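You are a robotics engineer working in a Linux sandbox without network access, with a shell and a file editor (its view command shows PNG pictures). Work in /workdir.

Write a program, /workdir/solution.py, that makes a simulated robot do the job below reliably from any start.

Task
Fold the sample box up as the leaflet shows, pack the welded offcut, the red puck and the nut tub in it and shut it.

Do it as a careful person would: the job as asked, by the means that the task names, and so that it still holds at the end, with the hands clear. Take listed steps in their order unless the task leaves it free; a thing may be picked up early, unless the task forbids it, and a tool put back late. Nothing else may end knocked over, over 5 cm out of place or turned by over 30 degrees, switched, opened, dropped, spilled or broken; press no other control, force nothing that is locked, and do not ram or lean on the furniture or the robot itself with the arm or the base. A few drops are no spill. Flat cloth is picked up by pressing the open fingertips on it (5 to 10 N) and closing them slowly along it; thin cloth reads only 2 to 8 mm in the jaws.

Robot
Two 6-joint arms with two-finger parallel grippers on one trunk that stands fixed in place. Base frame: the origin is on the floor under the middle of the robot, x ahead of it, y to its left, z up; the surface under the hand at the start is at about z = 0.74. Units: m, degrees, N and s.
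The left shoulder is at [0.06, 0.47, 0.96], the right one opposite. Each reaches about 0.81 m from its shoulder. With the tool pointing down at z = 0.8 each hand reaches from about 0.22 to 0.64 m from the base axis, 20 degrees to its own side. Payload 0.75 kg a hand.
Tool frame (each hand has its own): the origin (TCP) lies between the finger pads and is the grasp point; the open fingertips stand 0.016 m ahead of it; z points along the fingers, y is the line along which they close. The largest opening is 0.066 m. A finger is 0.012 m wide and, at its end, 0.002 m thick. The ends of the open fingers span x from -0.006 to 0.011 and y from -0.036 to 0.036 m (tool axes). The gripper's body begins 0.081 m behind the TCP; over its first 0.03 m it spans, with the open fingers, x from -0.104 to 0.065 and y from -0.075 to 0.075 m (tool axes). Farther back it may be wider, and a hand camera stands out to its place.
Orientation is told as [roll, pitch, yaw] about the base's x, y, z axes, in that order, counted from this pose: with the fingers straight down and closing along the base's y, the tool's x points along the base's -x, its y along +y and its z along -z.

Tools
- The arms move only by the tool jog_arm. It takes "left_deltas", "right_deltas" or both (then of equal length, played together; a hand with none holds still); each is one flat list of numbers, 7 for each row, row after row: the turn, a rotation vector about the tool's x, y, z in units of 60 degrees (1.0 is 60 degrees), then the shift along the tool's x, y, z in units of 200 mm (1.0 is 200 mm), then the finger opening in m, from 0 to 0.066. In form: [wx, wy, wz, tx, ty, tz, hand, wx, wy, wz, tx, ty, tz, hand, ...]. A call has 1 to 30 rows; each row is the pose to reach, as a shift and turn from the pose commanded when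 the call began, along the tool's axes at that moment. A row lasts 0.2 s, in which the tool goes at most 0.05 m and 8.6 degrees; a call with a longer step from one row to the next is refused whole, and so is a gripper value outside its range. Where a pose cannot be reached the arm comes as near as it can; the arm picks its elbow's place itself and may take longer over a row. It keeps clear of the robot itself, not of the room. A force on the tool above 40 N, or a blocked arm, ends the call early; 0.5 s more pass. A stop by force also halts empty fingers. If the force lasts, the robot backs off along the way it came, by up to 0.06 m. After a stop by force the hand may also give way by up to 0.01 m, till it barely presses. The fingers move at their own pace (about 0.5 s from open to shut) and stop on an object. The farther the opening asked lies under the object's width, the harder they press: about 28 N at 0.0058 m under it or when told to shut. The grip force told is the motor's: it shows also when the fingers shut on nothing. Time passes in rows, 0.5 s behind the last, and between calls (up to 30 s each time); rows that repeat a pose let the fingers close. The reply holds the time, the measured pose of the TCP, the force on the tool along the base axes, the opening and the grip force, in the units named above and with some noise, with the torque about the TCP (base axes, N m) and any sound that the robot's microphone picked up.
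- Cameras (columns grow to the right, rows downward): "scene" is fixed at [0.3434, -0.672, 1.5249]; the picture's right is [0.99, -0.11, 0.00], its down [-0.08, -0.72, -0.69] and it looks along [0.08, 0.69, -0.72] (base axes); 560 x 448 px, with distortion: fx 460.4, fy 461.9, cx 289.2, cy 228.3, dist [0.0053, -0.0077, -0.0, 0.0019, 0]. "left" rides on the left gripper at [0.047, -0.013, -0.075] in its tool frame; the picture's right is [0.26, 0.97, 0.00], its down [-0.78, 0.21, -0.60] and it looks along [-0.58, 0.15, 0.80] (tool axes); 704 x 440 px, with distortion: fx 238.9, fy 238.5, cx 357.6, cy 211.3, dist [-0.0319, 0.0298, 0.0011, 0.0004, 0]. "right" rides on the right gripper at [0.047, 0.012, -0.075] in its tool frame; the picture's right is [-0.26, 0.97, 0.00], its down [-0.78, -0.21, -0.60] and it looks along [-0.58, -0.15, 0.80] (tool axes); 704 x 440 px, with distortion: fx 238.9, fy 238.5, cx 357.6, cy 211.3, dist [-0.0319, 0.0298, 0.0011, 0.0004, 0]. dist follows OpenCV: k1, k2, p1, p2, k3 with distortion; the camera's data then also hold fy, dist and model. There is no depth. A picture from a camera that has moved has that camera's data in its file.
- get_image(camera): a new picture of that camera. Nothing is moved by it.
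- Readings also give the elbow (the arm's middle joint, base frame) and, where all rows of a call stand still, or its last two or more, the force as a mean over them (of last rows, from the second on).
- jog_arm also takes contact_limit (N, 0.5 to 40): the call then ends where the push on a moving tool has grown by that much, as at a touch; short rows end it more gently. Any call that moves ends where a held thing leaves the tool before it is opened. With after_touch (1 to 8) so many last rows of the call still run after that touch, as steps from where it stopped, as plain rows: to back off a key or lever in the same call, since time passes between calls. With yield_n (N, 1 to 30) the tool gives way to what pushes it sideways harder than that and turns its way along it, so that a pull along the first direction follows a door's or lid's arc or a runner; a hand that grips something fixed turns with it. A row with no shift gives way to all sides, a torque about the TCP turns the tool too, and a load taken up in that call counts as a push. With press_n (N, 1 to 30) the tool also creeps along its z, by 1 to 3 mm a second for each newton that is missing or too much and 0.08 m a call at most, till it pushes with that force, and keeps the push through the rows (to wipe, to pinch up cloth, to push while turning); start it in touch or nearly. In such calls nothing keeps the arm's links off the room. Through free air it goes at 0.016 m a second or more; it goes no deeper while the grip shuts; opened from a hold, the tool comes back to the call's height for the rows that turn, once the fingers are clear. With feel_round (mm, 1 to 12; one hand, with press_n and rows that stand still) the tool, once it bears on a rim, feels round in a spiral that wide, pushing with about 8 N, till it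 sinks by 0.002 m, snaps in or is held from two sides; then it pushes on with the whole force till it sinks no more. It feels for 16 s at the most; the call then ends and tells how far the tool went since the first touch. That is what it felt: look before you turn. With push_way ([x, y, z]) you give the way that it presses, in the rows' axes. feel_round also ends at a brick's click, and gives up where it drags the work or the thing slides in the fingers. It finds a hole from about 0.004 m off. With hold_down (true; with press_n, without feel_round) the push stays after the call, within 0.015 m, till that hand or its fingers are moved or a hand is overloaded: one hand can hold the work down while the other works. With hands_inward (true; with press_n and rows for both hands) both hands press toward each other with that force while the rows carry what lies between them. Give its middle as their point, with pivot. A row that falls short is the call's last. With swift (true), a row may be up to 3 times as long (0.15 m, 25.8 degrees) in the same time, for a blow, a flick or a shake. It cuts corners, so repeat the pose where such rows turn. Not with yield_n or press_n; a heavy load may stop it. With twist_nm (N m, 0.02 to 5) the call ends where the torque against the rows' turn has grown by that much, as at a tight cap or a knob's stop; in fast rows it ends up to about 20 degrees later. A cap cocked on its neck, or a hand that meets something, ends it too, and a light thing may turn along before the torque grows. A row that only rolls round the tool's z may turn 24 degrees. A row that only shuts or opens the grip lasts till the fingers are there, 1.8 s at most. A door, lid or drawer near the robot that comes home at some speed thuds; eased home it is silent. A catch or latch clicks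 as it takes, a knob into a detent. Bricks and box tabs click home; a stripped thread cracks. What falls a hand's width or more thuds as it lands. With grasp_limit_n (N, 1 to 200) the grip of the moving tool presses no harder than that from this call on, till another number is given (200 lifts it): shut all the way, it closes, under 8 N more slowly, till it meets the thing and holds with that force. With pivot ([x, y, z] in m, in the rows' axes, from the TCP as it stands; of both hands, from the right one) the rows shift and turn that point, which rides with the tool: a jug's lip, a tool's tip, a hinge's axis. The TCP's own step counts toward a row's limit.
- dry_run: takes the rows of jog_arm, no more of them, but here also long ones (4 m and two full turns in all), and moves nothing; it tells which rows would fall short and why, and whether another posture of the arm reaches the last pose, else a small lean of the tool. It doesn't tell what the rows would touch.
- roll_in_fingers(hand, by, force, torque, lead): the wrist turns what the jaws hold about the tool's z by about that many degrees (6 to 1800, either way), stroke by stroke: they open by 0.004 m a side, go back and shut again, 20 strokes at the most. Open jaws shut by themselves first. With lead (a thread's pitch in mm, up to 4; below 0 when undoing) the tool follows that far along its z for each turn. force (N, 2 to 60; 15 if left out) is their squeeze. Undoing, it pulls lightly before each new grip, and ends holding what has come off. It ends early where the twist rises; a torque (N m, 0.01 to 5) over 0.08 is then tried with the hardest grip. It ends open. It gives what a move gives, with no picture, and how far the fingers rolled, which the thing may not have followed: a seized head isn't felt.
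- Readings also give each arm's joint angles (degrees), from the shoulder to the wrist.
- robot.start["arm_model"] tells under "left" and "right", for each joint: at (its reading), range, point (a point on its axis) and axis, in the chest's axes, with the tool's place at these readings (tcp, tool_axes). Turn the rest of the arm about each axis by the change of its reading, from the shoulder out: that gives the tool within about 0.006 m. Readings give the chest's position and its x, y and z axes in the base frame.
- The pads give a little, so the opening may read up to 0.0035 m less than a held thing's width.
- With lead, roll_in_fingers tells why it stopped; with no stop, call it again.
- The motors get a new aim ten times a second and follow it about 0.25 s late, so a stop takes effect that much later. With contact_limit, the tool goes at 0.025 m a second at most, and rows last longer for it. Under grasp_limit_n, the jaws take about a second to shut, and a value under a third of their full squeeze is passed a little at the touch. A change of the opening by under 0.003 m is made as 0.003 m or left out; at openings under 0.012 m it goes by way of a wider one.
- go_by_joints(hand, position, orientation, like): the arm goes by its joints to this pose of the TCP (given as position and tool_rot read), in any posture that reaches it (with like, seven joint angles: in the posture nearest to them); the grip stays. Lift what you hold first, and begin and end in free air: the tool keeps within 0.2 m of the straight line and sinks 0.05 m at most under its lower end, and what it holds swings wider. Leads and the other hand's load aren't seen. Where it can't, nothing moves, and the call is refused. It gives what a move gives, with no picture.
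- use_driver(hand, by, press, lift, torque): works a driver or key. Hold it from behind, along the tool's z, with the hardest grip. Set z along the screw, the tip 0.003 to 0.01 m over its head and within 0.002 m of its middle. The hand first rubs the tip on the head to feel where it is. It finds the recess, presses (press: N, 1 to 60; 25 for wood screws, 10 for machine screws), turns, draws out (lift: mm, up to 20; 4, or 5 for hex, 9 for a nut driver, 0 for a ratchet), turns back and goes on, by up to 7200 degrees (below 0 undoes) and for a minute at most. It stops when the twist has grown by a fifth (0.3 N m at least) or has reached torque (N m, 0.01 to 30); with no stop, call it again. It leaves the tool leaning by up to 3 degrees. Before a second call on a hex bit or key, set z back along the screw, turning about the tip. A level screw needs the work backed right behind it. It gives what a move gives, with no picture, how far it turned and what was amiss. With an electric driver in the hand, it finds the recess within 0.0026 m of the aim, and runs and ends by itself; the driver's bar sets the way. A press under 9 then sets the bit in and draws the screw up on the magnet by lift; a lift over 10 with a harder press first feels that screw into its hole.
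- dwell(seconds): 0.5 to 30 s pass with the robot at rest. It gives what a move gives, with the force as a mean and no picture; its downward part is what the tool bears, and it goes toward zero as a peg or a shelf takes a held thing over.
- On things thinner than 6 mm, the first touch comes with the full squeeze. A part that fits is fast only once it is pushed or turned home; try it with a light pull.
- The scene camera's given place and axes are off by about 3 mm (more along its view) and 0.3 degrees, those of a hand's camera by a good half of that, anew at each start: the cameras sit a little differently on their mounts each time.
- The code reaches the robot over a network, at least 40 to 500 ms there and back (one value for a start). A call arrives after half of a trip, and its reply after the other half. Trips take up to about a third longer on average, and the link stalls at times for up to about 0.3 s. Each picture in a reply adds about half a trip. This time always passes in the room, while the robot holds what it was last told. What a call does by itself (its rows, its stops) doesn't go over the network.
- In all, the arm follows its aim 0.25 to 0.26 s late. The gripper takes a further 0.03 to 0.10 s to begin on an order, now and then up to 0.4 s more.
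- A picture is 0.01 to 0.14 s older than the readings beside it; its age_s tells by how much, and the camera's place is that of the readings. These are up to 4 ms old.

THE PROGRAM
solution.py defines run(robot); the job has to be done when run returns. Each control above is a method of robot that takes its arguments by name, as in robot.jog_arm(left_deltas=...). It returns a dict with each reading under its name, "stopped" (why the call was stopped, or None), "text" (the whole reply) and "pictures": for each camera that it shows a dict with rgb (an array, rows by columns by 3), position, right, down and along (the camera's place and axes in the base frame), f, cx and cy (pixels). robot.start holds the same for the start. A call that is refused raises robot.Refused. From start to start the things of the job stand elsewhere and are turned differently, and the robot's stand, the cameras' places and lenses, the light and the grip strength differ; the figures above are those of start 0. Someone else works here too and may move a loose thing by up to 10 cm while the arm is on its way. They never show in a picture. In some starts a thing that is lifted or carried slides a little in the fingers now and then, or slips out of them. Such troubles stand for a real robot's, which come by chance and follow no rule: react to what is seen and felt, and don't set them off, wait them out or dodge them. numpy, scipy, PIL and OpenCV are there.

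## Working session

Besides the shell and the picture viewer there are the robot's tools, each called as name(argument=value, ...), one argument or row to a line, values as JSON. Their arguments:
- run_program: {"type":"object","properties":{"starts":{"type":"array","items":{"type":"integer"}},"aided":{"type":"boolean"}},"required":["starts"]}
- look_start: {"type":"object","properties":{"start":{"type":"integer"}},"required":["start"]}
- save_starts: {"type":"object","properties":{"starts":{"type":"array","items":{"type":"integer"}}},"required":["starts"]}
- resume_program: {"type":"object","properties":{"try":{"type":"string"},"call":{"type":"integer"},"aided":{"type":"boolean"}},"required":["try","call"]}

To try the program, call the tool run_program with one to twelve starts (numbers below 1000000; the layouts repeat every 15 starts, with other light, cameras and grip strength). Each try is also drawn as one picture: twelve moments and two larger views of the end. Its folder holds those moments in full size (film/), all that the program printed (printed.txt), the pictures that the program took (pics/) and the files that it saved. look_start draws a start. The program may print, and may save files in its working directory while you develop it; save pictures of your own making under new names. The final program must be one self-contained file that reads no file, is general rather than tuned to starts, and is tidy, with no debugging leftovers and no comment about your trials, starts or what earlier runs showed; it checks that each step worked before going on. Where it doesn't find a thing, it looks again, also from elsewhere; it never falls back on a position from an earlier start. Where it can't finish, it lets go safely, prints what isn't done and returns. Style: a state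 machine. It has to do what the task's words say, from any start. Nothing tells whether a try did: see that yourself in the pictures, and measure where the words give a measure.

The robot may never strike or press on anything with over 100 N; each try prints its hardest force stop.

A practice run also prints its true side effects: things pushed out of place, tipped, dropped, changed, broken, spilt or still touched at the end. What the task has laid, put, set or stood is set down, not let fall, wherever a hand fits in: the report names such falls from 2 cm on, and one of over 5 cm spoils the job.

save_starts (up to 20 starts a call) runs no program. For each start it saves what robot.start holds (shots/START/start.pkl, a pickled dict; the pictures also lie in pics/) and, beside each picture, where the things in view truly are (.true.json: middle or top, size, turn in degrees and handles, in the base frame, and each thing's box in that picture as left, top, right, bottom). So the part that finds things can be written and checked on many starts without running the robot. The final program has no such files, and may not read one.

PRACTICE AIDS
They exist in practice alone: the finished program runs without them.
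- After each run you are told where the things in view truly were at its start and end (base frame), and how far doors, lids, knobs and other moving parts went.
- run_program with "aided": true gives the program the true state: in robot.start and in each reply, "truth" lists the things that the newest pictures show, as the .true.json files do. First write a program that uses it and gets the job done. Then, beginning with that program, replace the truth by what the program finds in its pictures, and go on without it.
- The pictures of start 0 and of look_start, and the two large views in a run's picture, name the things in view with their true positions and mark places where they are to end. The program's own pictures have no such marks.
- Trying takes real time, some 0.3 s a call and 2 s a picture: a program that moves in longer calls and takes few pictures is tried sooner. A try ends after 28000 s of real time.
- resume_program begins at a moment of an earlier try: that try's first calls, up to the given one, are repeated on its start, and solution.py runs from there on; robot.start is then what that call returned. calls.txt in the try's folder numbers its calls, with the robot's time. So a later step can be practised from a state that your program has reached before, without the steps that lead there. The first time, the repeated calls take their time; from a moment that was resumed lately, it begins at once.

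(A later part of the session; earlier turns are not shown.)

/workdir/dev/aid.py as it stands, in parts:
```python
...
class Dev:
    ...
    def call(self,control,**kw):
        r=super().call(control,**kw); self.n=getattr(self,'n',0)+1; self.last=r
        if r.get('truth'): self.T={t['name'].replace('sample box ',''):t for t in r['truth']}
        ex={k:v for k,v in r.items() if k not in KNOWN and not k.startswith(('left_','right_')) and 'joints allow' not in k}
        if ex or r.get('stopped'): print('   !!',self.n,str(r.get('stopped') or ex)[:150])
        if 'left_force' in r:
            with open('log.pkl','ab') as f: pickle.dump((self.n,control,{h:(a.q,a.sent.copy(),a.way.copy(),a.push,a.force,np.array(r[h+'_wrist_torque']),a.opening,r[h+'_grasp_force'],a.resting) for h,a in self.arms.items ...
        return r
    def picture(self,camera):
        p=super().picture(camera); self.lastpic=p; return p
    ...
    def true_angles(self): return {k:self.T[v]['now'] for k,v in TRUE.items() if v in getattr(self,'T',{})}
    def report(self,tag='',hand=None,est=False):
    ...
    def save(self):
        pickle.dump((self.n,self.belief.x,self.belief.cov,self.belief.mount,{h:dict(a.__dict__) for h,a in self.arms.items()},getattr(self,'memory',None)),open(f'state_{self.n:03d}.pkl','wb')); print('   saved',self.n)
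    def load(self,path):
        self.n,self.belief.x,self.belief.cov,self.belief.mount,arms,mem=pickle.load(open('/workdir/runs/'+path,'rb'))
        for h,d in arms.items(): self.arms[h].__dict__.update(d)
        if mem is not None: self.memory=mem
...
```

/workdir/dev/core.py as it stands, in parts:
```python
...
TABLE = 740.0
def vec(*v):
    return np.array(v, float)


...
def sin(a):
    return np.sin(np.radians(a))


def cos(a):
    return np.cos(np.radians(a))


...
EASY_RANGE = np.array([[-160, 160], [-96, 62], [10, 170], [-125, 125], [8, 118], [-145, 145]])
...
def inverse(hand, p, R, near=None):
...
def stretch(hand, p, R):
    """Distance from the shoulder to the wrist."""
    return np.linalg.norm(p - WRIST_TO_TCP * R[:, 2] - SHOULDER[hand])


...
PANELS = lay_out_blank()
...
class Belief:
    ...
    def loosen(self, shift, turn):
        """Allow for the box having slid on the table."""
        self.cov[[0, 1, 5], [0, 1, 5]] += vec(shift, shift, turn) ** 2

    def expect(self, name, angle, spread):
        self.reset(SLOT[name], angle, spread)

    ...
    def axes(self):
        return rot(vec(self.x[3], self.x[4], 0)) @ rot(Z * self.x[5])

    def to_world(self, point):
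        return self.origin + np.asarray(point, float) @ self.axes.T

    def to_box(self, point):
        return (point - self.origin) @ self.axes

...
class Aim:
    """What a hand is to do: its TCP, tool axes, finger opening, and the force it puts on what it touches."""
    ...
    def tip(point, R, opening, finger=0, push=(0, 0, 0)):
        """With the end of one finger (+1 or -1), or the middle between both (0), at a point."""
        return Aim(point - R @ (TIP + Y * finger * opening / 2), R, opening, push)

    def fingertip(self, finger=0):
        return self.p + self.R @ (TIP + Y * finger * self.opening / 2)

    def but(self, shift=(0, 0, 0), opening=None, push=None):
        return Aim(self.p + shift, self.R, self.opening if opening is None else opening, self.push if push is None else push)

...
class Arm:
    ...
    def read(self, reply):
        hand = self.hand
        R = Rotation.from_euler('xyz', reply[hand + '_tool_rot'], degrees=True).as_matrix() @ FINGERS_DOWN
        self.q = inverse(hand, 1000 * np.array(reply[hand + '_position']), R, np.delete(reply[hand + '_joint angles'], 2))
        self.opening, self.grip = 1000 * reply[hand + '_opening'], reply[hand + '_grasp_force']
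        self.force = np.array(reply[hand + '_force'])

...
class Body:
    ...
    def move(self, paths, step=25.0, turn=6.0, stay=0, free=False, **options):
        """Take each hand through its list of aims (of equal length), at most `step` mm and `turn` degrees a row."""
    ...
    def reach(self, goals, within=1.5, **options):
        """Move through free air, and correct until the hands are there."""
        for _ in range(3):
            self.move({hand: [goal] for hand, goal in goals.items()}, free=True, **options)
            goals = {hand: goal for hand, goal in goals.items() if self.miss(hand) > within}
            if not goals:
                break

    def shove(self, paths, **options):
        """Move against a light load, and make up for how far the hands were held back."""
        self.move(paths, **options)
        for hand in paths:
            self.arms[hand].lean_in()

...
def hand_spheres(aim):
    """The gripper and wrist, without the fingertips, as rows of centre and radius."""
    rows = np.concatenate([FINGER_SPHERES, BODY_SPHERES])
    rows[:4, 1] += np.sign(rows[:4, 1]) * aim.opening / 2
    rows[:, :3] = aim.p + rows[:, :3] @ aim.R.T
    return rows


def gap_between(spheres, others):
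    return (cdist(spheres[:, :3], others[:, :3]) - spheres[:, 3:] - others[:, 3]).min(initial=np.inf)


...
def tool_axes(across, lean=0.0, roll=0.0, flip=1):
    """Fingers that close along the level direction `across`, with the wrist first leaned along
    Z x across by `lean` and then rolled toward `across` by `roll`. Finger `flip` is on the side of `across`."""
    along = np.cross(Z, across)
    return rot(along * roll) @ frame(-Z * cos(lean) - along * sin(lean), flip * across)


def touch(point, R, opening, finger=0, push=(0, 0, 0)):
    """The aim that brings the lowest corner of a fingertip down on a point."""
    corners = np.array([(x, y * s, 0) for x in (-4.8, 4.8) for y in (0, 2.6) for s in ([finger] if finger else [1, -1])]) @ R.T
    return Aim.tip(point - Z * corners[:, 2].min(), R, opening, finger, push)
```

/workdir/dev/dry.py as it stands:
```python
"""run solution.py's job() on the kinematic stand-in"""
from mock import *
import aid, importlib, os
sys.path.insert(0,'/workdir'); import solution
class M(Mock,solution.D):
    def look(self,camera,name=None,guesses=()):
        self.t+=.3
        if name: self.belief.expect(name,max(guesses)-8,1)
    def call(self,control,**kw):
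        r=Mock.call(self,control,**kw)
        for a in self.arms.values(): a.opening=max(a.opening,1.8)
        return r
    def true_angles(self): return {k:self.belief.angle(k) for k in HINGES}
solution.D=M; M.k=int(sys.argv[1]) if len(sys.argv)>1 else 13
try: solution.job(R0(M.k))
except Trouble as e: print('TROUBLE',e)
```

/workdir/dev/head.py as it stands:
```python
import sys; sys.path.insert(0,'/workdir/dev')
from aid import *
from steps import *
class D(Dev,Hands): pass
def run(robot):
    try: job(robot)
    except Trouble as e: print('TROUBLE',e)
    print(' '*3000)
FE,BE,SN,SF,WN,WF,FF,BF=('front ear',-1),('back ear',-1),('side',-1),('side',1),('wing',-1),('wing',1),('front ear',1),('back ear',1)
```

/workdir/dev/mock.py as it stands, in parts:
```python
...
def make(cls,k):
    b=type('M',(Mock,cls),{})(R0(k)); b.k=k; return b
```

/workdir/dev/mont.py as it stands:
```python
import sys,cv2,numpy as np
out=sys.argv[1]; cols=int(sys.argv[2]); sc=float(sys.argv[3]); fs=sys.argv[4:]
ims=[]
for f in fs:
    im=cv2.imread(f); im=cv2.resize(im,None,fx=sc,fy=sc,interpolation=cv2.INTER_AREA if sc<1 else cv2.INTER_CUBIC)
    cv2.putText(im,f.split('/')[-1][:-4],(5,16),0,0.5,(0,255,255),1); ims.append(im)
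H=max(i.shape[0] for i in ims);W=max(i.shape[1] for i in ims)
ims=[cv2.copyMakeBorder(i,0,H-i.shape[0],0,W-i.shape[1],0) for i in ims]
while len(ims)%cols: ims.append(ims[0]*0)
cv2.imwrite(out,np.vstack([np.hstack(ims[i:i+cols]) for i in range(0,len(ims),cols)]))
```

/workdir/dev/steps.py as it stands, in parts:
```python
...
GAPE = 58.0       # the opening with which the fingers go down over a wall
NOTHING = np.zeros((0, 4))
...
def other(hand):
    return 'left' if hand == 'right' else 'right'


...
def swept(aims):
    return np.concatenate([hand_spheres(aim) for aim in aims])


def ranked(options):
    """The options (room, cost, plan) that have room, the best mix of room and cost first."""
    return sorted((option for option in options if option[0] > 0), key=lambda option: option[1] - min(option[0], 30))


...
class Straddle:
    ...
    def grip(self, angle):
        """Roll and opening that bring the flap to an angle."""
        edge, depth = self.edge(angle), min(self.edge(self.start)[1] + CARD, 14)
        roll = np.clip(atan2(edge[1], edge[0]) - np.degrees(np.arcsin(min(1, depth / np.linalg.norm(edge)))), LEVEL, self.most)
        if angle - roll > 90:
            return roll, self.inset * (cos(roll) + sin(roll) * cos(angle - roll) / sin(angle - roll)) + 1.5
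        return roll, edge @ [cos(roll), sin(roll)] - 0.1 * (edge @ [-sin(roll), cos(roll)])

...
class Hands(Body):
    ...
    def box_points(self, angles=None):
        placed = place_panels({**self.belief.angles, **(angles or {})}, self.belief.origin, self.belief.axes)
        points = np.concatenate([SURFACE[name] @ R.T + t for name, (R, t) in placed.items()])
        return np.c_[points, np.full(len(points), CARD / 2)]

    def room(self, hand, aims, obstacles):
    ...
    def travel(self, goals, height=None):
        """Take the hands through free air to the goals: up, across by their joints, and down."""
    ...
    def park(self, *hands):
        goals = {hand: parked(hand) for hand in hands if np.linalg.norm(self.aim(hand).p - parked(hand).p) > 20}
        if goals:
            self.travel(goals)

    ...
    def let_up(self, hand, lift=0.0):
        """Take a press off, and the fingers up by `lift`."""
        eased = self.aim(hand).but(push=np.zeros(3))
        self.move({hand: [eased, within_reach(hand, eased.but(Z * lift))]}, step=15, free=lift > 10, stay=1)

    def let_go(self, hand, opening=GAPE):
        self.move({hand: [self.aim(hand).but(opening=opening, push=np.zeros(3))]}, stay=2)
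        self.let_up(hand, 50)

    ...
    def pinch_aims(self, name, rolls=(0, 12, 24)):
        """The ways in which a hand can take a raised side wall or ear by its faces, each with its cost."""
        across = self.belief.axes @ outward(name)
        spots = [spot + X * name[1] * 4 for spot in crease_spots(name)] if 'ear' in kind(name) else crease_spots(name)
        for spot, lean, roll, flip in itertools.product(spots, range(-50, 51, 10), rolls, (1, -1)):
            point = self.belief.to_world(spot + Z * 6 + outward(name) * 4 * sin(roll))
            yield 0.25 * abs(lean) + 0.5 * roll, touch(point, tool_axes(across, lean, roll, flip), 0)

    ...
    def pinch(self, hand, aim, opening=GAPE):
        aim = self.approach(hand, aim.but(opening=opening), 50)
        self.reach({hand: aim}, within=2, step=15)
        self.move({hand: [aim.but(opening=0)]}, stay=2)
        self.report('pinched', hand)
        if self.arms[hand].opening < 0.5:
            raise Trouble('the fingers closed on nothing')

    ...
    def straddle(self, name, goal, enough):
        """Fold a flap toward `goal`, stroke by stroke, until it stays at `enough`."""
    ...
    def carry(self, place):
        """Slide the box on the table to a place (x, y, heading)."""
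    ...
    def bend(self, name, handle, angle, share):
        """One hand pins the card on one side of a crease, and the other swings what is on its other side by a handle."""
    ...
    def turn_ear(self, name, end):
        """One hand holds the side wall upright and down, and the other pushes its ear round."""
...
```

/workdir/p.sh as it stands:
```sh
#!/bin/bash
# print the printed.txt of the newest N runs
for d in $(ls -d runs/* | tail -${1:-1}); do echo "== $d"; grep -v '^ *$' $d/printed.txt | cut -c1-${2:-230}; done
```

```bash
cd /workdir
python3 - <<'E'
s=open('/workdir/dev/core.py').read()
old=s[s.index("def touch(point"):]
new='''def touch(point, R, opening, finger=0, push=(0, 0, 0), normal=Z):
    """The aim that brings the foremost corner of a fingertip to a point of a surface with that normal."""
    corners = np.array([(x, y * s, 0) for x in (-4.8, 4.8) for y in (0, 2.6) for s in ([finger] if finger else [1, -1])]) @ R.T
    return Aim.tip(point - normal * (corners @ normal).min(), R, opening, finger, push)
'''
open('/workdir/dev/core.py','w').write(s.replace(old,new))
E
cat > dev/roll.py <<'E'
from steps import *
def dirn(a): return vec(0,-cos(a),sin(a))
def strip(front,top,inner,r):
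    """point of the inner wall's outer face and its normal"""
    d=front+top+inner
    return PANELS['front'].pivot+37.2*dirn(front)+6.7*dirn(front+top)+r*dirn(d)+1.5*dirn(d-90),dirn(d-90)
def at(u,z): return vec(0,-59.2-u,z),Z
def roll_path(B,s,flip,end_lean):
    """s: the side that the trailing finger holds"""
    def aim(spot,turn,roll,lean,opening,x=42):
        across=B.axes@(X*s*cos(turn)-Y*sin(turn))
        return touch(B.to_world(spot[0]+X*s*x),tool_axes(across,-s*lean,roll,flip),opening,-flip,normal=B.axes@spot[1])
    P={}
    P['lift']=[aim(at(98,3),0,5,40,0),aim(at(77,3),0,5,40,0)]+[aim(strip(f,0,0,26),0,5,40,0) for f in (20,35,50,65,80,90)]
    P['over']=[aim(strip(91,t,12,26),0,r,l,o) for t,r,l,o in ((3,10,36,30),(18,16,32,66),(33,22,28,66),(48,26,24,66),(60,26,20,66))]
    P['side']=[aim(strip(91,62,12,26),0,26,20,48),aim(strip(91,78,12,26),0,18,16,45),aim(strip(90,90,14,26),0,10,12,43)]
    P['pivot']=[aim(strip(90,90,14,26),t,10,12+(end_lean-12)*t/90,o) for t,o in ((0,66),(30,66),(60,66),(90,66),(90,40))]
    P['die']=[aim(at(u,z),90,r,end_lean,o) for u,z,r,o in ((-28,27,8,34),(-25,21,5,30),(-23,16,3,27),(-22,11,0,26),(-22,5,0,26))]
    P['shut']=[aim(at(-3.5,5),90,0,end_lean,0)]
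    return P
def plan(b,hand,s):
    B=b.belief; out=[]
    for flip in (1,-1):
        for el in (10,0,-10,-20,-30):
            P=roll_path(B,s,flip,el); allp=sum(P.values(),[])
            r=b.room(hand,allp,NOTHING)
            if r<=0: continue
            ob=np.r_[b.box_points({('side',-s):90}),swept(allp[::2])]
            g=ranked((min(r,b.room(other(hand),[a.but(opening=GAPE)],ob)),c+0.2*abs(el),(flip,el,a)) for c,a in b.pinch_aims(('side',-s),(0,)))
            out+=g[:1]
    return out
E
cat > dev/m4.py <<'E'
from mock import *
from roll import *
import aid
b=make(type('H',(aid.Dev,Hands),{}),13); b.load('041_start13/state_256.pkl'); B=b.belief
for yaw in (-25,-10,5,20,35):
    row=''
    for x,y in ((380,20),(380,-20),(380,-60),(420,20),(420,-20),(420,-60),(460,20),(460,-20)):
        B.x[[0,1,5]]=x,y,yaw
        o=ranked(plan(b,'right',-1))
        row+=f' {x},{y}: '+(f'{o[0][0]:3.0f} f{o[0][2][0]} l{o[0][2][1]}' if o else '-')+' |'
    print(yaw,row)
E
cd dev; python3 m4.py
```

```text
-25  380,20: - | 380,-20: - | 380,-60: - | 420,20: - | 420,-20: - | 420,-60: - | 460,20: - | 460,-20: - |
-10  380,20: - | 380,-20: - | 380,-60: - | 420,20: - | 420,-20: - | 420,-60: - | 460,20: - | 460,-20: - |
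5  380,20: - | 380,-20: - | 380,-60: - | 420,20:   1 f1 l0 | 420,-20: - | 420,-60: - | 460,20:   5 f1 l0 | 460,-20: - |
20  380,20: - | 380,-20: - | 380,-60: - | 420,20:   6 f-1 l-10 | 420,-20:   0 f-1 l-10 | 420,-60: - | 460,20:  14 f-1 l-10 | 460,-20:   9 f-1 l0 |
35  380,20:  16 f-1 l-20 | 380,-20:  16 f-1 l-20 | 380,-60:  18 f-1 l-10 | 420,20:  12 f-1 l-20 | 420,-20:  17 f-1 l-20 | 420,-60:  21 f-1 l0 | 460,20: - | 460,-20:   3 f-1 l0 |
```

```bash
cd /workdir/dev; cat >> mock.py <<'E'
def why(hand,aim,ob=np.zeros((0,4))):
    q=inverse(hand,aim.p,aim.R); sp=hand_spheres(aim); c,r=sp[:,:3],sp[:,3]
    m=dict(reach=590-stretch(hand,aim.p,aim.R),plate=(np.hypot(np.maximum(c[:,0]-177,0),np.maximum(c[:,2]-830,0))-r).min()-18,table=3*((c[:,2]-r).min()-TABLE-6),obst=2*gap_between(sp,ob))
    for j,v in enumerate(2*np.minimum(q-EASY_RANGE[:,0],EASY_RANGE[:,1]-q)): m[f'q{j}({q[j]:.0f})']=v
    k=min(m,key=m.get); return m[k],k
def worst(hand,aims,ob=np.zeros((0,4))):
    v,k=min(why(hand,a,ob) for a in aims); return f'{k}:{v:.0f}'
E
cat > m5.py <<'E'
from mock import *
from roll import *
import aid
b=make(type('H',(aid.Dev,Hands),{}),13); b.load('041_start13/state_256.pkl'); B=b.belief
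for pose in ((406,-36,20),(420,0,0),(430,-30,-15)):
    B.x[[0,1,5]]=pose; print(pose)
    for flip in (1,-1):
        P=roll_path(B,-1,flip,-10); print(flip,{k:worst('right',v) for k,v in P.items()})
    ob=np.r_[b.box_points({('side',1):90}),swept(sum(P.values(),[]))]
    print(sorted([why('left',a.but(opening=GAPE),ob) for c,a in b.pinch_aims(('side',1),(0,))])[-2:])
E
python3 m5.py
```

```text
(406, -36, 20)
1 {'lift': 'q5(-136):18', 'over': 'q4(6):-4', 'side': 'q4(7):-1', 'pivot': 'q5(-159):-27', 'die': 'q5(-154):-17', 'shut': 'q5(-143):3'}
-1 {'lift': 'table:21', 'over': 'q4(6):-4', 'side': 'q4(7):-1', 'pivot': 'q4(32):47', 'die': 'q1(39):46', 'shut': 'q1(39):46'}
[(np.float64(27.05387084091268), 'q4(22)'), (np.float64(28.253506537821437), 'q1(48)')]
(420, 0, 0)
1 {'lift': 'q5(-142):5', 'over': 'q4(7):-2', 'side': 'q4(18):19', 'pivot': 'q5(-123):44', 'die': 'q1(45):33', 'shut': 'q1(45):35'}
-1 {'lift': 'table:21', 'over': 'q5(-174):-57', 'side': 'q5(-178):-65', 'pivot': 'q5(149):-8', 'die': 'q1(46):32', 'shut': 'q1(45):34'}
[(np.float64(12.054224258158712), 'q1(56)'), (np.float64(12.07274506281692), 'q1(56)')]
(430, -30, -15)
1 {'lift': 'q5(-163):-36', 'over': 'q4(7):-3', 'side': 'q4(27):38', 'pivot': 'q1(38):48', 'die': 'q1(44):35', 'shut': 'q1(44):37'}
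-1 {'lift': 'q3(127):-3', 'over': 'q5(-171):-52', 'side': 'q5(-178):-66', 'pivot': 'q5(169):-49', 'die': 'q1(45):35', 'shut': 'q1(44):36'}
[(np.float64(-38.22370549026911), 'q1(81)'), (np.float64(-37.56137769372404), 'q1(81)')]
```

```bash
cd /workdir/dev; python3 - <<'E'
s=open('roll.py').read()
a=s.index("    P['lift']"); b=s.index("    P['die']")
s=s[:a]+"""    P['lift']=[aim(at(98,3),0,0,30,0),aim(at(73,4),0,0,30,0)]+[aim(strip(f,0,0,r),0,0,l,0) for f,r,l in ((20,27,30),(35,26,30),(50,26,28),(65,26,26),(80,26,24),(90,26,22))]
    P['over']=[aim(strip(91,t,12,26),0,r,l,o) for t,r,l,o in ((3,6,16,30),(18,13,10,66),(33,20,5,66),(48,25,2,66),(60,25,2,66))]
    P['side']=[aim(strip(91,62,12,26),0,25,2,48),aim(strip(91,78,12,26),0,18,4,45),aim(strip(90,90,14,26),0,10,6,43)]
    P['pivot']=[aim(strip(90,90,14,26),t,10,6+(end_lean-6)*t/90,o) for t,o in ((0,66),(30,66),(60,66),(90,66),(90,40))]
"""+s[b:]
open('roll.py','w').write(s)
E
python3 m5.py; python3 m4.py
```

```text
(406, -36, 20)
1 {'lift': 'q1(38):47', 'over': 'q4(26):36', 'side': 'q4(27):37', 'pivot': 'q5(-159):-27', 'die': 'q5(-154):-17', 'shut': 'q5(-143):3'}
-1 {'lift': 'q1(39):46', 'over': 'q5(157):-24', 'side': 'q5(155):-19', 'pivot': 'q5(123):44', 'die': 'q1(39):46', 'shut': 'q1(39):46'}
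[(np.float64(27.05387084091268), 'q4(22)'), (np.float64(28.253506537821437), 'q1(48)')]
(420, 0, 0)
1 {'lift': 'q4(29):43', 'over': 'plate:38', 'side': 'q1(42):41', 'pivot': 'q1(41):42', 'die': 'q1(45):33', 'shut': 'q1(45):35'}
-1 {'lift': 'q4(29):42', 'over': 'q5(176):-63', 'side': 'q5(175):-60', 'pivot': 'q5(154):-17', 'die': 'q1(46):32', 'shut': 'q1(45):34'}
[(np.float64(12.054224258158712), 'q1(56)'), (np.float64(12.07274506281692), 'q1(56)')]
(430, -30, -15)
1 {'lift': 'q4(18):19', 'over': 'q1(42):40', 'side': 'q1(42):40', 'pivot': 'q1(41):42', 'die': 'q1(44):35', 'shut': 'q1(44):37'}
-1 {'lift': 'q5(137):16', 'over': 'q5(-177):-64', 'side': 'q5(179):-69', 'pivot': 'q5(171):-51', 'die': 'q1(45):35', 'shut': 'q1(44):36'}
[(np.float64(-38.22370549026911), 'q1(81)'), (np.float64(-37.56137769372404), 'q1(81)')]
-25  380,20: - | 380,-20: - | 380,-60: - | 420,20: - | 420,-20: - | 420,-60: - | 460,20: - | 460,-20: - |
-10  380,20:   2 f1 l0 | 380,-20:   2 f1 l0 | 380,-60: - | 420,20:   2 f1 l0 | 420,-20: - | 420,-60: - | 460,20: - | 460,-20: - |
5  380,20:   6 f1 l0 | 380,-20:   6 f1 l0 | 380,-60:   4 f1 l-10 | 420,20:  20 f1 l-10 | 420,-20:  14 f1 l-10 | 420,-60:   4 f1 l-10 | 460,20:   5 f1 l0 | 460,-20:   0 f1 l-10 |
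20  380,20:  16 f1 l-20 | 380,-20:  15 f1 l-20 | 380,-60:   2 f1 l-20 | 420,20:  17 f1 l-30 | 420,-20:   7 f1 l-30 | 420,-60: - | 460,20:  20 f1 l-30 | 460,-20:   2 f-1 l0 |
35  380,20:  23 f-1 l-20 | 380,-20:  21 f-1 l-20 | 380,-60:  12 f-1 l-10 | 420,20:  13 f-1 l-20 | 420,-20:  20 f-1 l-10 | 420,-60:  15 f-1 l-10 | 460,20: - | 460,-20:   5 f-1 l0 |
```

```bash
cd /workdir; cat dev/head.py > solution.py; cat >> solution.py <<'E'
from roll import *
def job(robot):
    b=D(robot); b.load('044_start13/state_265.pkl'); B=b.belief
    b.carry(vec(415,12,8)); b.save()
    hand,holder,s='right','left',-1
    o=ranked(plan(b,hand,s)); flip,el,grip=o[0][2]; print(o[0][:2],flip,el,B.to_box(grip.fingertip()),grip.R[:,2]@B.axes*10)
    b.park(hand); b.pinch(holder,grip)
    b.move({holder: [b.aim(holder).but(-Z * 3), b.aim(holder).but(-Z * 3, push=-Z * 15)]}, stay=1)
    B.expect(('side',-s),89,3); B.loosen(3,2)
    a=roll_path(B,s,flip,el)['lift'][0]
    b.travel({hand:a.but(Z*40)}); b.look(hand); P=roll_path(B,s,flip,el); b.reach({hand:P['lift'][0]},within=2,step=15); b.save()
    L=P['lift']
    for part in (L[1:3],L[3:5],L[5:]):
        b.shove({hand:part},step=10); b.report('lift',HANDS)
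    for k in ('over','side','pivot','die','shut'):
        b.save()
        for a in P[k]:
            b.shove({hand:[a]},step=8); b.report(k,hand)
        b.picture('right'); b.picture('left')
    b.save()
E
cd dev; python3 dry.py 2>&1 | tail
```

```text
  t 12 n 271
(np.float64(23.334865615444926), 11.5) 1 -20 [84.  35.   8.4] [-0.  -5.  -8.7]
  t 32 n 278
  t 37 n 281
  t 43 n 286
  t 46 n 289
  t 54 n 294
  t 58 n 299
  t 59 n 300
```

resume_program(
  try="044_start13",
  call=265,
  aided=true,
)

```text
start 13: the program ran to its end; ended at 539 s after 50 calls; force stops 0; side effects: labbox front is still touched; labbox inner is still touched; labbox right side is still touched; picture: runs/046_start13/film.png
truly, at the start (base frame, m): sample box middle [0.418, -0.005, 0.741], turned -11.0 degrees; welded offcut middle [0.452, -0.307, 0.751], turned 140.0 degrees; sample box inside top [0.418, -0.003, 0.743], turned -11.0 degrees; red puck middle [0.405, -0.23, 0.75], turned -86.0 degrees; nut tub middle [0.454, 0.294, 0.753], turned -41.0 degrees; sample box left back ear middle [0.333, 0.091, 0.741], turned to 0.0 degrees (shut 90.0, open 0.0); sample box left lid wing middle [0.357, 0.163, 0.741], turned to 0.0 degrees (shut 90.0, open 0.0); sample box left side middle [0.317, 0.015, 0.741], turned to 0.0 degrees (shut 90.0, open 0.0); sample box back wall middle [0.433, 0.071, 0.741], turned to -0.0 degrees (shut 90.0, open 0.0); sample box inner wall middle [0.394, -0.124, 0.741], turned to 0.0 degrees (shut 90.0, open 0.0); sample box lid middle [0.447, 0.142, 0.741], turned to -0.0 degrees (shut 90.0, open 0.0); sample box wall top middle [0.398, -0.103, 0.741], turned to -0.0 degrees (shut 90.0, open 0.0); sample box front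 wall middle [0.402, -0.081, 0.741], turned to -0.0 degrees (shut 90.0, open 0.0); sample box lid flap middle [0.461, 0.209, 0.741], turned to 0.0 degrees (shut 90.0, open 0.0); sample box left front ear middle [0.302, -0.062, 0.741], turned to 0.0 degrees (shut 90.0, open 0.0); sample box right front ear middle [0.503, -0.102, 0.741], turned to -0.0 degrees (shut 90.0, open 0.0)
truly, at the end (base frame, m): sample box middle [0.414, 0.015, 0.742], turned 9.0 degrees; welded offcut middle [0.452, -0.307, 0.751], turned 140.0 degrees; sample box inside top [0.414, 0.016, 0.743], turned 9.0 degrees; red puck middle [0.405, -0.23, 0.75], turned -86.0 degrees; nut tub middle [0.454, 0.294, 0.753], turned -41.0 degrees; sample box left front ear middle [0.361, -0.05, 0.761], turned to 89.5 degrees (shut 90.0, open 0.0); sample box right side middle [0.498, 0.027, 0.76], turned to 89.3 degrees (shut 90.0, open 0.0); sample box right back ear middle [0.487, 0.103, 0.76], turned to -1.0 degrees (shut 90.0, open 0.0); sample box inner wall middle [0.422, -0.037, 0.763], turned to 110.2 degrees (shut 90.0, open 0.0); sample box front wall middle [0.423, -0.044, 0.76], turned to 90.0 degrees (shut 90.0, open 0.0); sample box wall top middle [0.423, -0.04, 0.78], turned to 70.0 degrees (shut 90.0, open 0.0); sample box left side middle [0.331, 0.002, 0.76], turned to 87.5 degrees (shut 90.0, open 0.0); sample box back wall middle [0.403, 0.092, 0.742], turned to 0.1 degrees (shut 90.0, open 0.0); sample box right lid wing middle [0.483, 0.18, 0.744], turned to 8.0 degrees (shut 90.0, open 0.0); sample box left back ear middle [0.319, 0.078, 0.76], turned to 0.2 degrees (shut 90.0, open 0.0); sample box lid middle [0.392, 0.163, 0.742], turned to -0.0 degrees (shut 90.0, open 0.0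)
truly, parts that move: sample box left back ear turns from 90 (shut) to 0 (open) degrees: 0 at the start, 0 to 0.2 on the way, 0.2 at the end; sample box left lid wing turns from 90 (shut) to 0 (open) degrees: 0 at the start, 0 to 9 on the way, 9 at the end; sample box left side turns from 90 (shut) to 0 (open) degrees: 0 at the start, 0 to 90.2 on the way, 87.5 at the end; sample box back wall turns from 90 (shut) to 0 (open) degrees: -0 at the start, -0.4 to 0.1 on the way, 0.1 at the end; sample box inner wall turns from 90 (shut) to 0 (open) degrees: 0 at the start, 0 to 110.2 on the way, 110.2 at the end; sample box lid turns from 90 (shut) to 0 (open) degrees: -0 at the start, -0 to 0.2 on the way, -0 at the end; sample box wall top turns from 90 (shut) to 0 (open) degrees: -0 at the start, -0 to 91.1 on the way, 70 at the end; sample box front wall turns from 90 (shut) to 0 (open) degrees: -0 at the start, -0 to 91.9 on the way, 90 at the end
```

```bash
cd /workdir; ./p.sh; ls runs/046*/pics | grep png | tr '\n' ' '
```

```text
== runs/046_start13
[269] pinched: front=9 S+=73 FE+=75 S-=90 FE-=74 W-=9 box[405 -36 742  20] |r e[-1  0  0] o1.8 F[-8 -7  3]
[273] carried: S+=73(77) S-=74 box[415  13 742   8] |r e[0 2 3] o57.8 F[ 0  0 -8]
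   saved 273
(np.float64(21.765161068782618), 9.5) 1 -10 [84.  35.   8.4] [-0.  -5.  -8.7]
[279] pinched: S+=89 W+=8 |l e[-4 -1  0] o1.8 F[ 5 -4 -1]
   saved 283
[284] lift: front=16 |l e[-2  0  3] o1.8 F[-1  2 13] |r e[  2 -12  -6] o0.0 F[ -8 -10  -7]
[285] lift: front=45 top=11 inner=10 FE+=85 box[415  20 741   7] |l e[1 3 3] o1.9 F[ 0  2 13] |r e[5 4 7] o0.0 F[ 0 -3 -7]
[286] lift: front=82 top=8 inner=7 FE+=89 S-=70 FE-=86 |l e[1 3 3] o1.9 F[ 1  1 14] |r e[-4  3 -2] o0.0 F[-11 -11   1]
   saved 286
[287] over: front=89 FE-=89 |r e[-1  2  2] o30.0 F[12 10 -5]
[288] over: FE-=92 |r e[ 2 -2  0] o66.0 F[7 6 0]
[289] over: front=91 top=19 inner=12 FE+=98 FE-=95 |r e[ 4 -3  1] o66.0 F[ -6 -16   4]
[290] over: top=33 inner=16 FE+=110 FE-=100 |r e[ 3 -1  2] o66.0 F[ -6 -17   7]
[291] over: top=29 inner=35 |r e[ 4 -1  3] o66.0 F[ -5 -16   9]
   saved 293
[294] side: top=43 inner=39 S-=79 |r e[-6  4 -3] o48.2 F[ -6 -15   6]
[295] side: top=53 |r e[-7  5  1] o45.5 F[ -8 -13   9]
[296] side: inner=48 |r e[-5  7  4] o42.0 F[-12 -14  12]
   saved 298
[299] pivot: front=82 top=57 FE-=88 |r e[2 3 6] o66.0 F[10 15  0]
[300] pivot: |r e[-1  3  5] o66.0 F[ 9 14  1]
[301] pivot: front=85 FE-=91 |r e[-2  3  4] o66.0 F[ 7 12  2]
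[302] pivot: inner=55 S-=82 FE-=88 |r e[-2  3  1] o66.0 F[ 9 14 -2]
[303] pivot: front=87 top=64 inner=62 FE-=91 box[415  16 741   8] |r e[ 0 -5 -5] o40.0 F[-10 -10   6]
   saved 305
[306] die: top=67 S-=85 |r e[ 1 -1  0] o34.1 F[-10 -10   6]
[307] die: top=74 |r e[1 1 1] o30.4 F[-9 -8  7]
[308] die: top=85 S-=88 |r e[ 1 -1  0] o27.6 F[-8 -9  6]
[309] die: top=90 inner=65 |r e[ 1 -1  1] o27.6 F[-8 -9  6]
[310] die: |r e[1 2 1] o27.5 F[-1  0  6]
   saved 312
[313] shut: front=90 top=70 inner=110 |r e[ 1 -1  1] o8.3 F[15 19 -9]
   saved 315
315_right.png 317_right.png 324_right.png 327_left.png 333_right.png 344_right.png 345_left.png 349_right.png 350_left.png 356_right.png 357_left.png 363_right.png 364_left.png 366_right.png 367_left.png 
```

```bash
cd /workdir; R=runs/046_start13; python3 dev/mont.py v/m.png 2 0.8 $R/pics/363_right.png $R/pics/364_left.png $R/pics/366_right.png $R/pics/367_left.png; grep -i -E "click|sound|heard" -r $R/calls.txt $R/*.txt | head; tail -5 $R/calls.txt | cut -c1-200
```

```text
311 537.4 s get_image
312 537.5 s get_image
313 538.9 s jog_arm
314 538.9 s get_image
315 539.0 s get_image
```

View /workdir/v/m.png

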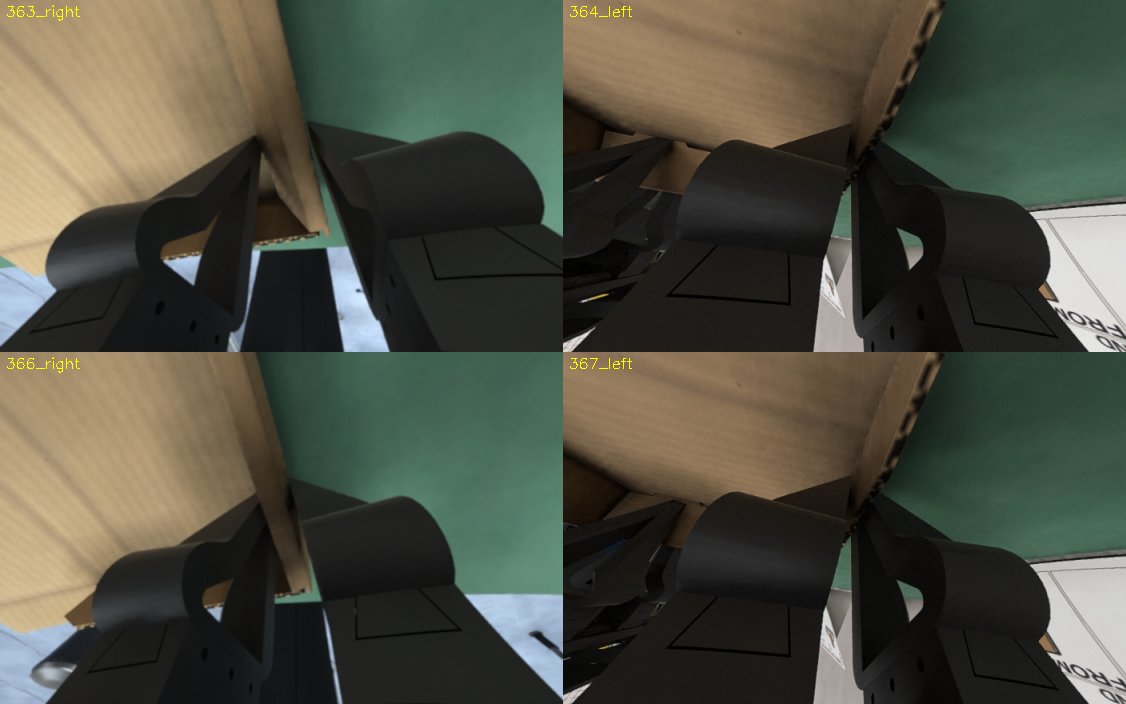

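```bash
cd /workdir
cat dev/head.py > solution.py; cat >> solution.py <<'E'
from roll import *
def job(robot):
    b=D(robot); b.load('046_start13/state_315.pkl'); B=b.belief
    hand,holder,s='right','left',-1
    a=b.aim(hand)
    b.move({hand:[a]},stay=2); b.report('hold',hand); print(b.last['text'])
    for o in (9,12,15,20,30):
        b.move({hand:[a.but(opening=o)]},stay=3); b.report(f'open {o}',hand); print([l for l in b.last['text'].split('\n') if 'ound' in l or 'click' in l])
    b.save()
E
```

```text
(no output)
```

resume_program(
  try="046_start13",
  call=315,
  aided=true,
)

```text
start 13: the program ran to its end; ended at 548 s after 6 calls; force stops 0; side effects: labbox right side is still touched; picture: runs/047_start13/film.png
truly, at the start (base frame, m): sample box middle [0.418, -0.005, 0.741], turned -11.0 degrees; welded offcut middle [0.452, -0.307, 0.751], turned 140.0 degrees; sample box inside top [0.418, -0.003, 0.743], turned -11.0 degrees; red puck middle [0.405, -0.23, 0.75], turned -86.0 degrees; nut tub middle [0.454, 0.294, 0.753], turned -41.0 degrees; sample box left back ear middle [0.333, 0.091, 0.741], turned to 0.0 degrees (shut 90.0, open 0.0); sample box left lid wing middle [0.357, 0.163, 0.741], turned to 0.0 degrees (shut 90.0, open 0.0); sample box left side middle [0.317, 0.015, 0.741], turned to 0.0 degrees (shut 90.0, open 0.0); sample box back wall middle [0.433, 0.071, 0.741], turned to -0.0 degrees (shut 90.0, open 0.0); sample box inner wall middle [0.394, -0.124, 0.741], turned to 0.0 degrees (shut 90.0, open 0.0); sample box lid middle [0.447, 0.142, 0.741], turned to -0.0 degrees (shut 90.0, open 0.0); sample box wall top middle [0.398, -0.103, 0.741], turned to -0.0 degrees (shut 90.0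, open 0.0); sample box front wall middle [0.402, -0.081, 0.741], turned to -0.0 degrees (shut 90.0, open 0.0); sample box lid flap middle [0.461, 0.209, 0.741], turned to 0.0 degrees (shut 90.0, open 0.0); sample box left front ear middle [0.302, -0.062, 0.741], turned to 0.0 degrees (shut 90.0, open 0.0); sample box right front ear middle [0.503, -0.102, 0.741], turned to -0.0 degrees (shut 90.0, open 0.0)
truly, at the end (base frame, m): sample box middle [0.414, 0.013, 0.741], turned 9.0 degrees; welded offcut middle [0.452, -0.307, 0.751], turned 140.0 degrees; sample box inside top [0.414, 0.015, 0.743], turned 9.0 degrees; red puck middle [0.405, -0.23, 0.75], turned -86.0 degrees; nut tub middle [0.454, 0.294, 0.753], turned -41.0 degrees; sample box left front ear middle [0.362, -0.052, 0.761], turned to 89.5 degrees (shut 90.0, open 0.0); sample box right side middle [0.497, 0.026, 0.76], turned to 89.1 degrees (shut 90.0, open 0.0); sample box right back ear middle [0.485, 0.102, 0.76], turned to -1.0 degrees (shut 90.0, open 0.0); sample box front wall middle [0.423, -0.045, 0.76], turned to 89.6 degrees (shut 90.0, open 0.0); sample box inner wall middle [0.422, -0.039, 0.762], turned to 107.1 degrees (shut 90.0, open 0.0); sample box wall top middle [0.423, -0.042, 0.78], turned to 71.3 degrees (shut 90.0, open 0.0); sample box left side middle [0.33, 0.0, 0.76], turned to 87.6 degrees (shut 90.0, open 0.0); sample box back wall middle [0.402, 0.09, 0.742], turned to 0.1 degrees (shut 90.0, open 0.0); sample box right lid wing middle [0.481, 0.178, 0.743], turned to 8.0 degrees (shut 90.0, open 0.0); sample box left back ear middle [0.318, 0.076, 0.76], turned to 0.2 degrees (shut 90.0, open 0.0); sample box lid middle [0.39, 0.161, 0.742], turned to -0.0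 degrees (shut 90.0, open 0.0)
truly, parts that move: sample box left back ear turns from 90 (shut) to 0 (open) degrees: 0 at the start, 0 to 0.2 on the way, 0.2 at the end; sample box left lid wing turns from 90 (shut) to 0 (open) degrees: 0 at the start, 0 to 8.9 on the way, 8.9 at the end; sample box left side turns from 90 (shut) to 0 (open) degrees: 0 at the start, 0 to 90.2 on the way, 87.6 at the end; sample box back wall turns from 90 (shut) to 0 (open) degrees: -0 at the start, -0.2 to 0.1 on the way, 0.1 at the end; sample box inner wall turns from 90 (shut) to 0 (open) degrees: 0 at the start, 0 to 110.2 on the way, 107.1 at the end; sample box lid turns from 90 (shut) to 0 (open) degrees: -0 at the start, -0 to 0.2 on the way, -0 at the end; sample box wall top turns from 90 (shut) to 0 (open) degrees: -0 at the start, -0 to 91.1 on the way, 71.3 at the end; sample box front wall turns from 90 (shut) to 0 (open) degrees: -0 at the start, -0 to 91.9 on the way, 89.6 at the end
```

```bash
cd /workdir; ./p.sh 1 200 | grep -v -E "^(left|right)_|^chest|truth"
```

```text
== runs/047_start13
[316] hold: front=90 top=70 inner=110 S+=89 FE+=90 W+=8 S-=88 FE-=90 box[414  15 742   9] |r e[ 1 -1  0] o8.3 F[14 17 -7]
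time: 540.2
right joints allow a turn about the tool's z of: [300.0, -50.0]
[317] open 9: |r e[-1 -3 -1] o9.1 F[10 14 -4]
[]
[318] open 12: inner=107 |r e[-2 -4 -1] o12.4 F[ 8 10 -5]
[]
[319] open 15: |r e[-2 -4 -1] o15.4 F[ 6  7 -4]
[]
[320] open 20: |r e[-1 -5  0] o20.3 F[ 7  8 -5]
[]
[321] open 30: |r e[-1 -6  0] o30.4 F[ 4  5 -4]
[]
   saved 321
```

```bash
cd /workdir; python3 - <<'E'
s=open('dev/aid.py').read()
s=s.replace("        if ex or r.get('stopped')","""        for l in r.get('text','').split('\\n'):
            if re.search('sound|click|thud|heard|micro',l): print('   SOUND',self.n,l[:120])
        if ex or r.get('stopped')""")
open('dev/aid.py','w').write(s)
E
cat dev/head.py > solution.py; cat >> solution.py <<'E'
from roll import *
def job(robot):
    b=D(robot); b.load('047_start13/state_321.pkl'); B=b.belief
    hand,holder,s='right','left',-1
    def show(t): A=b.true_angles(); print('     ',t,[A.get(k) for k in ('front','top','inner')],b.arms[hand].force)
    b.let_up(hand,55); b.let_go(holder); b.park(holder)
    for k,v in {'front':90,'top':72,'inner':107,FE:90,FF:90,SN:88,SF:88}.items(): B.expect(k,v,2)
    B.loosen(3,2); b.look(hand); b.report('look',hand,True)
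    R=tool_axes(B.axes@-Y,-10,8,1)
    b.reach({hand:touch(B.to_world(vec(-20,-54,70)),R,0)},grasp_limit_n=200); b.look(hand); b.report('look',hand,True); show('')
    a=touch(B.to_world(vec(-20,-54,42)),R,0)
    b.reach({hand:a.but(Z*6)})
    for f in (8,15,22,28):
        b.move({hand:[a.but(push=-Z*f)]},step=4,stay=2); b.report(f'press {f}',hand); show(f)
    b.let_up(hand,40); show('up'); b.look(hand); b.save()
E
```

```text
(no output)
```

resume_program(
  try="047_start13",
  call=321,
  aided=true,
)

```text
start 13: the program ran to its end; ended at 569 s after 17 calls; force stops 0; side effects: none; picture: runs/048_start13/film.png
truly, at the start (base frame, m): sample box middle [0.418, -0.005, 0.741], turned -11.0 degrees; welded offcut middle [0.452, -0.307, 0.751], turned 140.0 degrees; sample box inside top [0.418, -0.003, 0.743], turned -11.0 degrees; red puck middle [0.405, -0.23, 0.75], turned -86.0 degrees; nut tub middle [0.454, 0.294, 0.753], turned -41.0 degrees; sample box left back ear middle [0.333, 0.091, 0.741], turned to 0.0 degrees (shut 90.0, open 0.0); sample box left lid wing middle [0.357, 0.163, 0.741], turned to 0.0 degrees (shut 90.0, open 0.0); sample box left side middle [0.317, 0.015, 0.741], turned to 0.0 degrees (shut 90.0, open 0.0); sample box back wall middle [0.433, 0.071, 0.741], turned to -0.0 degrees (shut 90.0, open 0.0); sample box inner wall middle [0.394, -0.124, 0.741], turned to 0.0 degrees (shut 90.0, open 0.0); sample box lid middle [0.447, 0.142, 0.741], turned to -0.0 degrees (shut 90.0, open 0.0); sample box wall top middle [0.398, -0.103, 0.741], turned to -0.0 degrees (shut 90.0, open 0.0); sample box front wall middle [0.402, -0.081, 0.741], turned to -0.0 degrees (shut 90.0, open 0.0); sample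 box lid flap middle [0.461, 0.209, 0.741], turned to 0.0 degrees (shut 90.0, open 0.0); sample box left front ear middle [0.302, -0.062, 0.741], turned to 0.0 degrees (shut 90.0, open 0.0); sample box right front ear middle [0.503, -0.102, 0.741], turned to -0.0 degrees (shut 90.0, open 0.0)
truly, at the end (base frame, m): sample box middle [0.411, 0.013, 0.741], turned 9.0 degrees; welded offcut middle [0.452, -0.307, 0.751], turned 140.0 degrees; sample box inside top [0.411, 0.014, 0.743], turned 9.0 degrees; red puck middle [0.405, -0.23, 0.75], turned -86.0 degrees; nut tub middle [0.454, 0.294, 0.753], turned -41.0 degrees; sample box wall top middle [0.42, -0.043, 0.779], turned to 82.0 degrees (shut 90.0, open 0.0); sample box inner wall middle [0.419, -0.039, 0.761], turned to 96.8 degrees (shut 90.0, open 0.0); sample box front wall middle [0.421, -0.046, 0.76], turned to 89.2 degrees (shut 90.0, open 0.0); sample box left front ear middle [0.359, -0.052, 0.761], turned to 89.5 degrees (shut 90.0, open 0.0); sample box left side middle [0.328, -0.001, 0.76], turned to 88.2 degrees (shut 90.0, open 0.0); sample box right side middle [0.494, 0.026, 0.76], turned to 88.2 degrees (shut 90.0, open 0.0); sample box left back ear middle [0.315, 0.075, 0.76], turned to 0.2 degrees (shut 90.0, open 0.0); sample box back wall middle [0.398, 0.09, 0.742], turned to 0.0 degrees (shut 90.0, open 0.0); sample box right back ear middle [0.482, 0.102, 0.76], turned to -1.0 degrees (shut 90.0, open 0.0); sample box lid middle [0.387, 0.161, 0.742], turned to 0.0 degrees (shut 90.0, open 0.0); sample box left lid wing middle [0.295, 0.149, 0.744], turned to 9.0 degrees (shut 90.0, open 0.0)
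truly, parts that move: sample box left back ear turns from 90 (shut) to 0 (open) degrees: 0 at the start, 0 to 0.2 on the way, 0.2 at the end; sample box left lid wing turns from 90 (shut) to 0 (open) degrees: 0 at the start, 0 to 9 on the way, 9 at the end; sample box left side turns from 90 (shut) to 0 (open) degrees: 0 at the start, 0 to 88.2 on the way, 88.2 at the end; sample box back wall turns from 90 (shut) to 0 (open) degrees: -0 at the start, -0 to 0.1 on the way, 0 at the end; sample box inner wall turns from 90 (shut) to 0 (open) degrees: 0 at the start, 0 to 110.2 on the way, 96.8 at the end; sample box lid turns from 90 (shut) to 0 (open) degrees: -0 at the start, -0 to -0 on the way, 0 at the end; sample box wall top turns from 90 (shut) to 0 (open) degrees: -0 at the start, -0 to 82 on the way, 82 at the end; sample box front wall turns from 90 (shut) to 0 (open) degrees: -0 at the start, -0 to 90 on the way, 89.2 at the end
```

```bash
cd /workdir; ./p.sh 1 200; ls runs/048*/ | grep look_.*jpg
```

```text
== runs/048_start13
[326] look: front=90 top=71 inner=107 S+=89 S-=88 FE-=90 W-=9 box[411  13 741   9] |r e[2 3 5] o30.4 F[ 3  4 -6]
[329] look: |r e[ 0  0 -1] o0.0 F[-11 -11   1]
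       [89.6, 71.4, 107.0] [ -9.1 -13.    0.6]
[333] press 8: top=79 inner=100 |r e[-2  0 -1] o0.0 F[ 3  4 10]
      8 [89.4, 79.0, 99.7] [2.5 4.1 9.7]
   SOUND 334 heard: click, click
   !! 334 {'heard': 'click, click'}
[334] press 15: |r e[-2 -2 -1] o0.0 F[-6 -6 11]
      15 [89.2, 80.8, 97.9] [-4.9 -6.7 11.3]
[335] press 22: box[411  13 746   9] |r e[-2 -3 -1] o0.0 F[-2 -4 18]
      22 [89.2, 80.8, 97.9] [-1.1 -3.9 18. ]
[336] press 28: top=82 inner=97 |r e[-2 -4 -1] o0.0 F[-1 -2 23]
      28 [89.2, 81.7, 97.1] [-1.  -2.4 23.2]
      up [89.2, 82.0, 96.8] [-1.2  0.6 -8. ]
   saved 338
look_326.jpg
look_329.jpg
look_338.jpg
```

```bash
cd /workdir
cat dev/head.py > solution.py; cat >> solution.py <<'E'
def job(robot):
    b=D(robot); b.load('048_start13/state_338.pkl'); B=b.belief
    for k,v in {'front':89,'top':82,'inner':97,FE:90,FF:90,SN:88,SF:88}.items(): B.expect(k,v,0.5)
    b.turn_ear(BE,150); b.save()
    b.straddle(WN,155,70); b.save()
    b.carry(vec(400,10,-15)); b.save()
    b.turn_ear(BF,150); b.save()
    b.carry(vec(405,-40,25)); b.save()
    b.straddle(WF,155,70); b.save()
    b.bend('flap',SN,45,0.8); b.save()
    b.straddle('flap',155,70); b.save()
E
cd dev; python3 dry.py 2>&1 | tail -20
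```

```text
   ear ('back ear', -1) right [-84.   -0.    8.4] [-0.   5.  -8.7] lean 18
  t 32 n 351
   straddle left [-79.5 160.    0. ] 0 -1
  t 67 n 364
  t 79 n 370
   ear ('back ear', 1) right [84.  -0.   8.4] [-0.   5.  -8.7] lean 30
  t 110 n 383
  t 130 n 390
   straddle left [ 79.5 160.    0. ] 0 1
  t 162 n 402
   bend flap right [-84.   -0.    8.4] [ 0.   5.  -8.7] pin [ 40. 211.   3.] [  0.   0. -10.] 30.65587261713894
  t 198 n 416
   straddle left [  0. 204.   0.] 0 -1
  t 237 n 429
```

resume_program(
  try="048_start13",
  call=338,
  aided=true,
)

```text
start 13: the program ran to its end; ended at 807 s after 123 calls; force stops 0; side effects: none; picture: runs/049_start13/film.png
truly, at the start (base frame, m): sample box middle [0.418, -0.005, 0.741], turned -11.0 degrees; welded offcut middle [0.452, -0.307, 0.751], turned 140.0 degrees; sample box inside top [0.418, -0.003, 0.743], turned -11.0 degrees; red puck middle [0.405, -0.23, 0.75], turned -86.0 degrees; nut tub middle [0.454, 0.294, 0.753], turned -41.0 degrees; sample box left back ear middle [0.333, 0.091, 0.741], turned to 0.0 degrees (shut 90.0, open 0.0); sample box left lid wing middle [0.357, 0.163, 0.741], turned to 0.0 degrees (shut 90.0, open 0.0); sample box left side middle [0.317, 0.015, 0.741], turned to 0.0 degrees (shut 90.0, open 0.0); sample box back wall middle [0.433, 0.071, 0.741], turned to -0.0 degrees (shut 90.0, open 0.0); sample box inner wall middle [0.394, -0.124, 0.741], turned to 0.0 degrees (shut 90.0, open 0.0); sample box lid middle [0.447, 0.142, 0.741], turned to -0.0 degrees (shut 90.0, open 0.0); sample box wall top middle [0.398, -0.103, 0.741], turned to -0.0 degrees (shut 90.0, open 0.0); sample box front wall middle [0.402, -0.081,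 0.741], turned to -0.0 degrees (shut 90.0, open 0.0); sample box lid flap middle [0.461, 0.209, 0.741], turned to 0.0 degrees (shut 90.0, open 0.0); sample box left front ear middle [0.302, -0.062, 0.741], turned to 0.0 degrees (shut 90.0, open 0.0); sample box right front ear middle [0.503, -0.102, 0.741], turned to -0.0 degrees (shut 90.0, open 0.0)
truly, at the end (base frame, m): sample box middle [0.41, -0.051, 0.742], turned 26.0 degrees; welded offcut middle [0.452, -0.307, 0.751], turned 140.0 degrees; sample box inside top [0.409, -0.049, 0.743], turned 26.0 degrees; red puck middle [0.405, -0.23, 0.75], turned -86.0 degrees; nut tub middle [0.454, 0.294, 0.753], turned -41.0 degrees; sample box lid flap middle [0.32, 0.134, 0.756], turned to 85.9 degrees (shut 90.0, open 0.0); sample box lid middle [0.344, 0.085, 0.741], turned to 0.0 degrees (shut 90.0, open 0.0); sample box left lid wing middle [0.269, 0.051, 0.755], turned to 76.9 degrees (shut 90.0, open 0.0); sample box right lid wing middle [0.418, 0.123, 0.754], turned to 75.4 degrees (shut 90.0, open 0.0); sample box back wall middle [0.376, 0.019, 0.742], turned to -0.0 degrees (shut 90.0, open 0.0); sample box left back ear middle [0.319, -0.019, 0.76], turned to 54.5 degrees (shut 90.0, open 0.0); sample box right back ear middle [0.44, 0.032, 0.76], turned to 76.3 degrees (shut 90.0, open 0.0); sample box left side middle [0.334, -0.088, 0.76], turned to 87.8 degrees (shut 90.0, open 0.0); sample box right side middle [0.485, -0.014, 0.76], turned to 89.8 degrees (shut 90.0, open 0.0); sample box inner wall middle [0.433, -0.098, 0.761], turned to 97.9 degrees (shut 90.0, open 0.0); sample box wall top middle [0.434, -0.101, 0.779], turned to 80.9 degrees (shut 90.0, open 0.0)
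truly, parts that move: sample box left back ear turns from 90 (shut) to 0 (open) degrees: 0 at the start, 0 to 139.6 on the way, 54.5 at the end; sample box left lid wing turns from 90 (shut) to 0 (open) degrees: 0 at the start, 0 to 91.1 on the way, 76.9 at the end; sample box left side turns from 90 (shut) to 0 (open) degrees: 0 at the start, 0 to 89.2 on the way, 87.8 at the end; sample box back wall turns from 90 (shut) to 0 (open) degrees: -0 at the start, -9.1 to 0.9 on the way, -0 at the end; sample box inner wall turns from 90 (shut) to 0 (open) degrees: 0 at the start, 0 to 107.1 on the way, 97.9 at the end; sample box lid turns from 90 (shut) to 0 (open) degrees: -0 at the start, -3.4 to 0.3 on the way, 0 at the end; sample box wall top turns from 90 (shut) to 0 (open) degrees: -0 at the start, -0 to 82 on the way, 80.9 at the end; sample box front wall turns from 90 (shut) to 0 (open) degrees: -0 at the start, -0 to 89.6 on the way, 89.2 at the end
```

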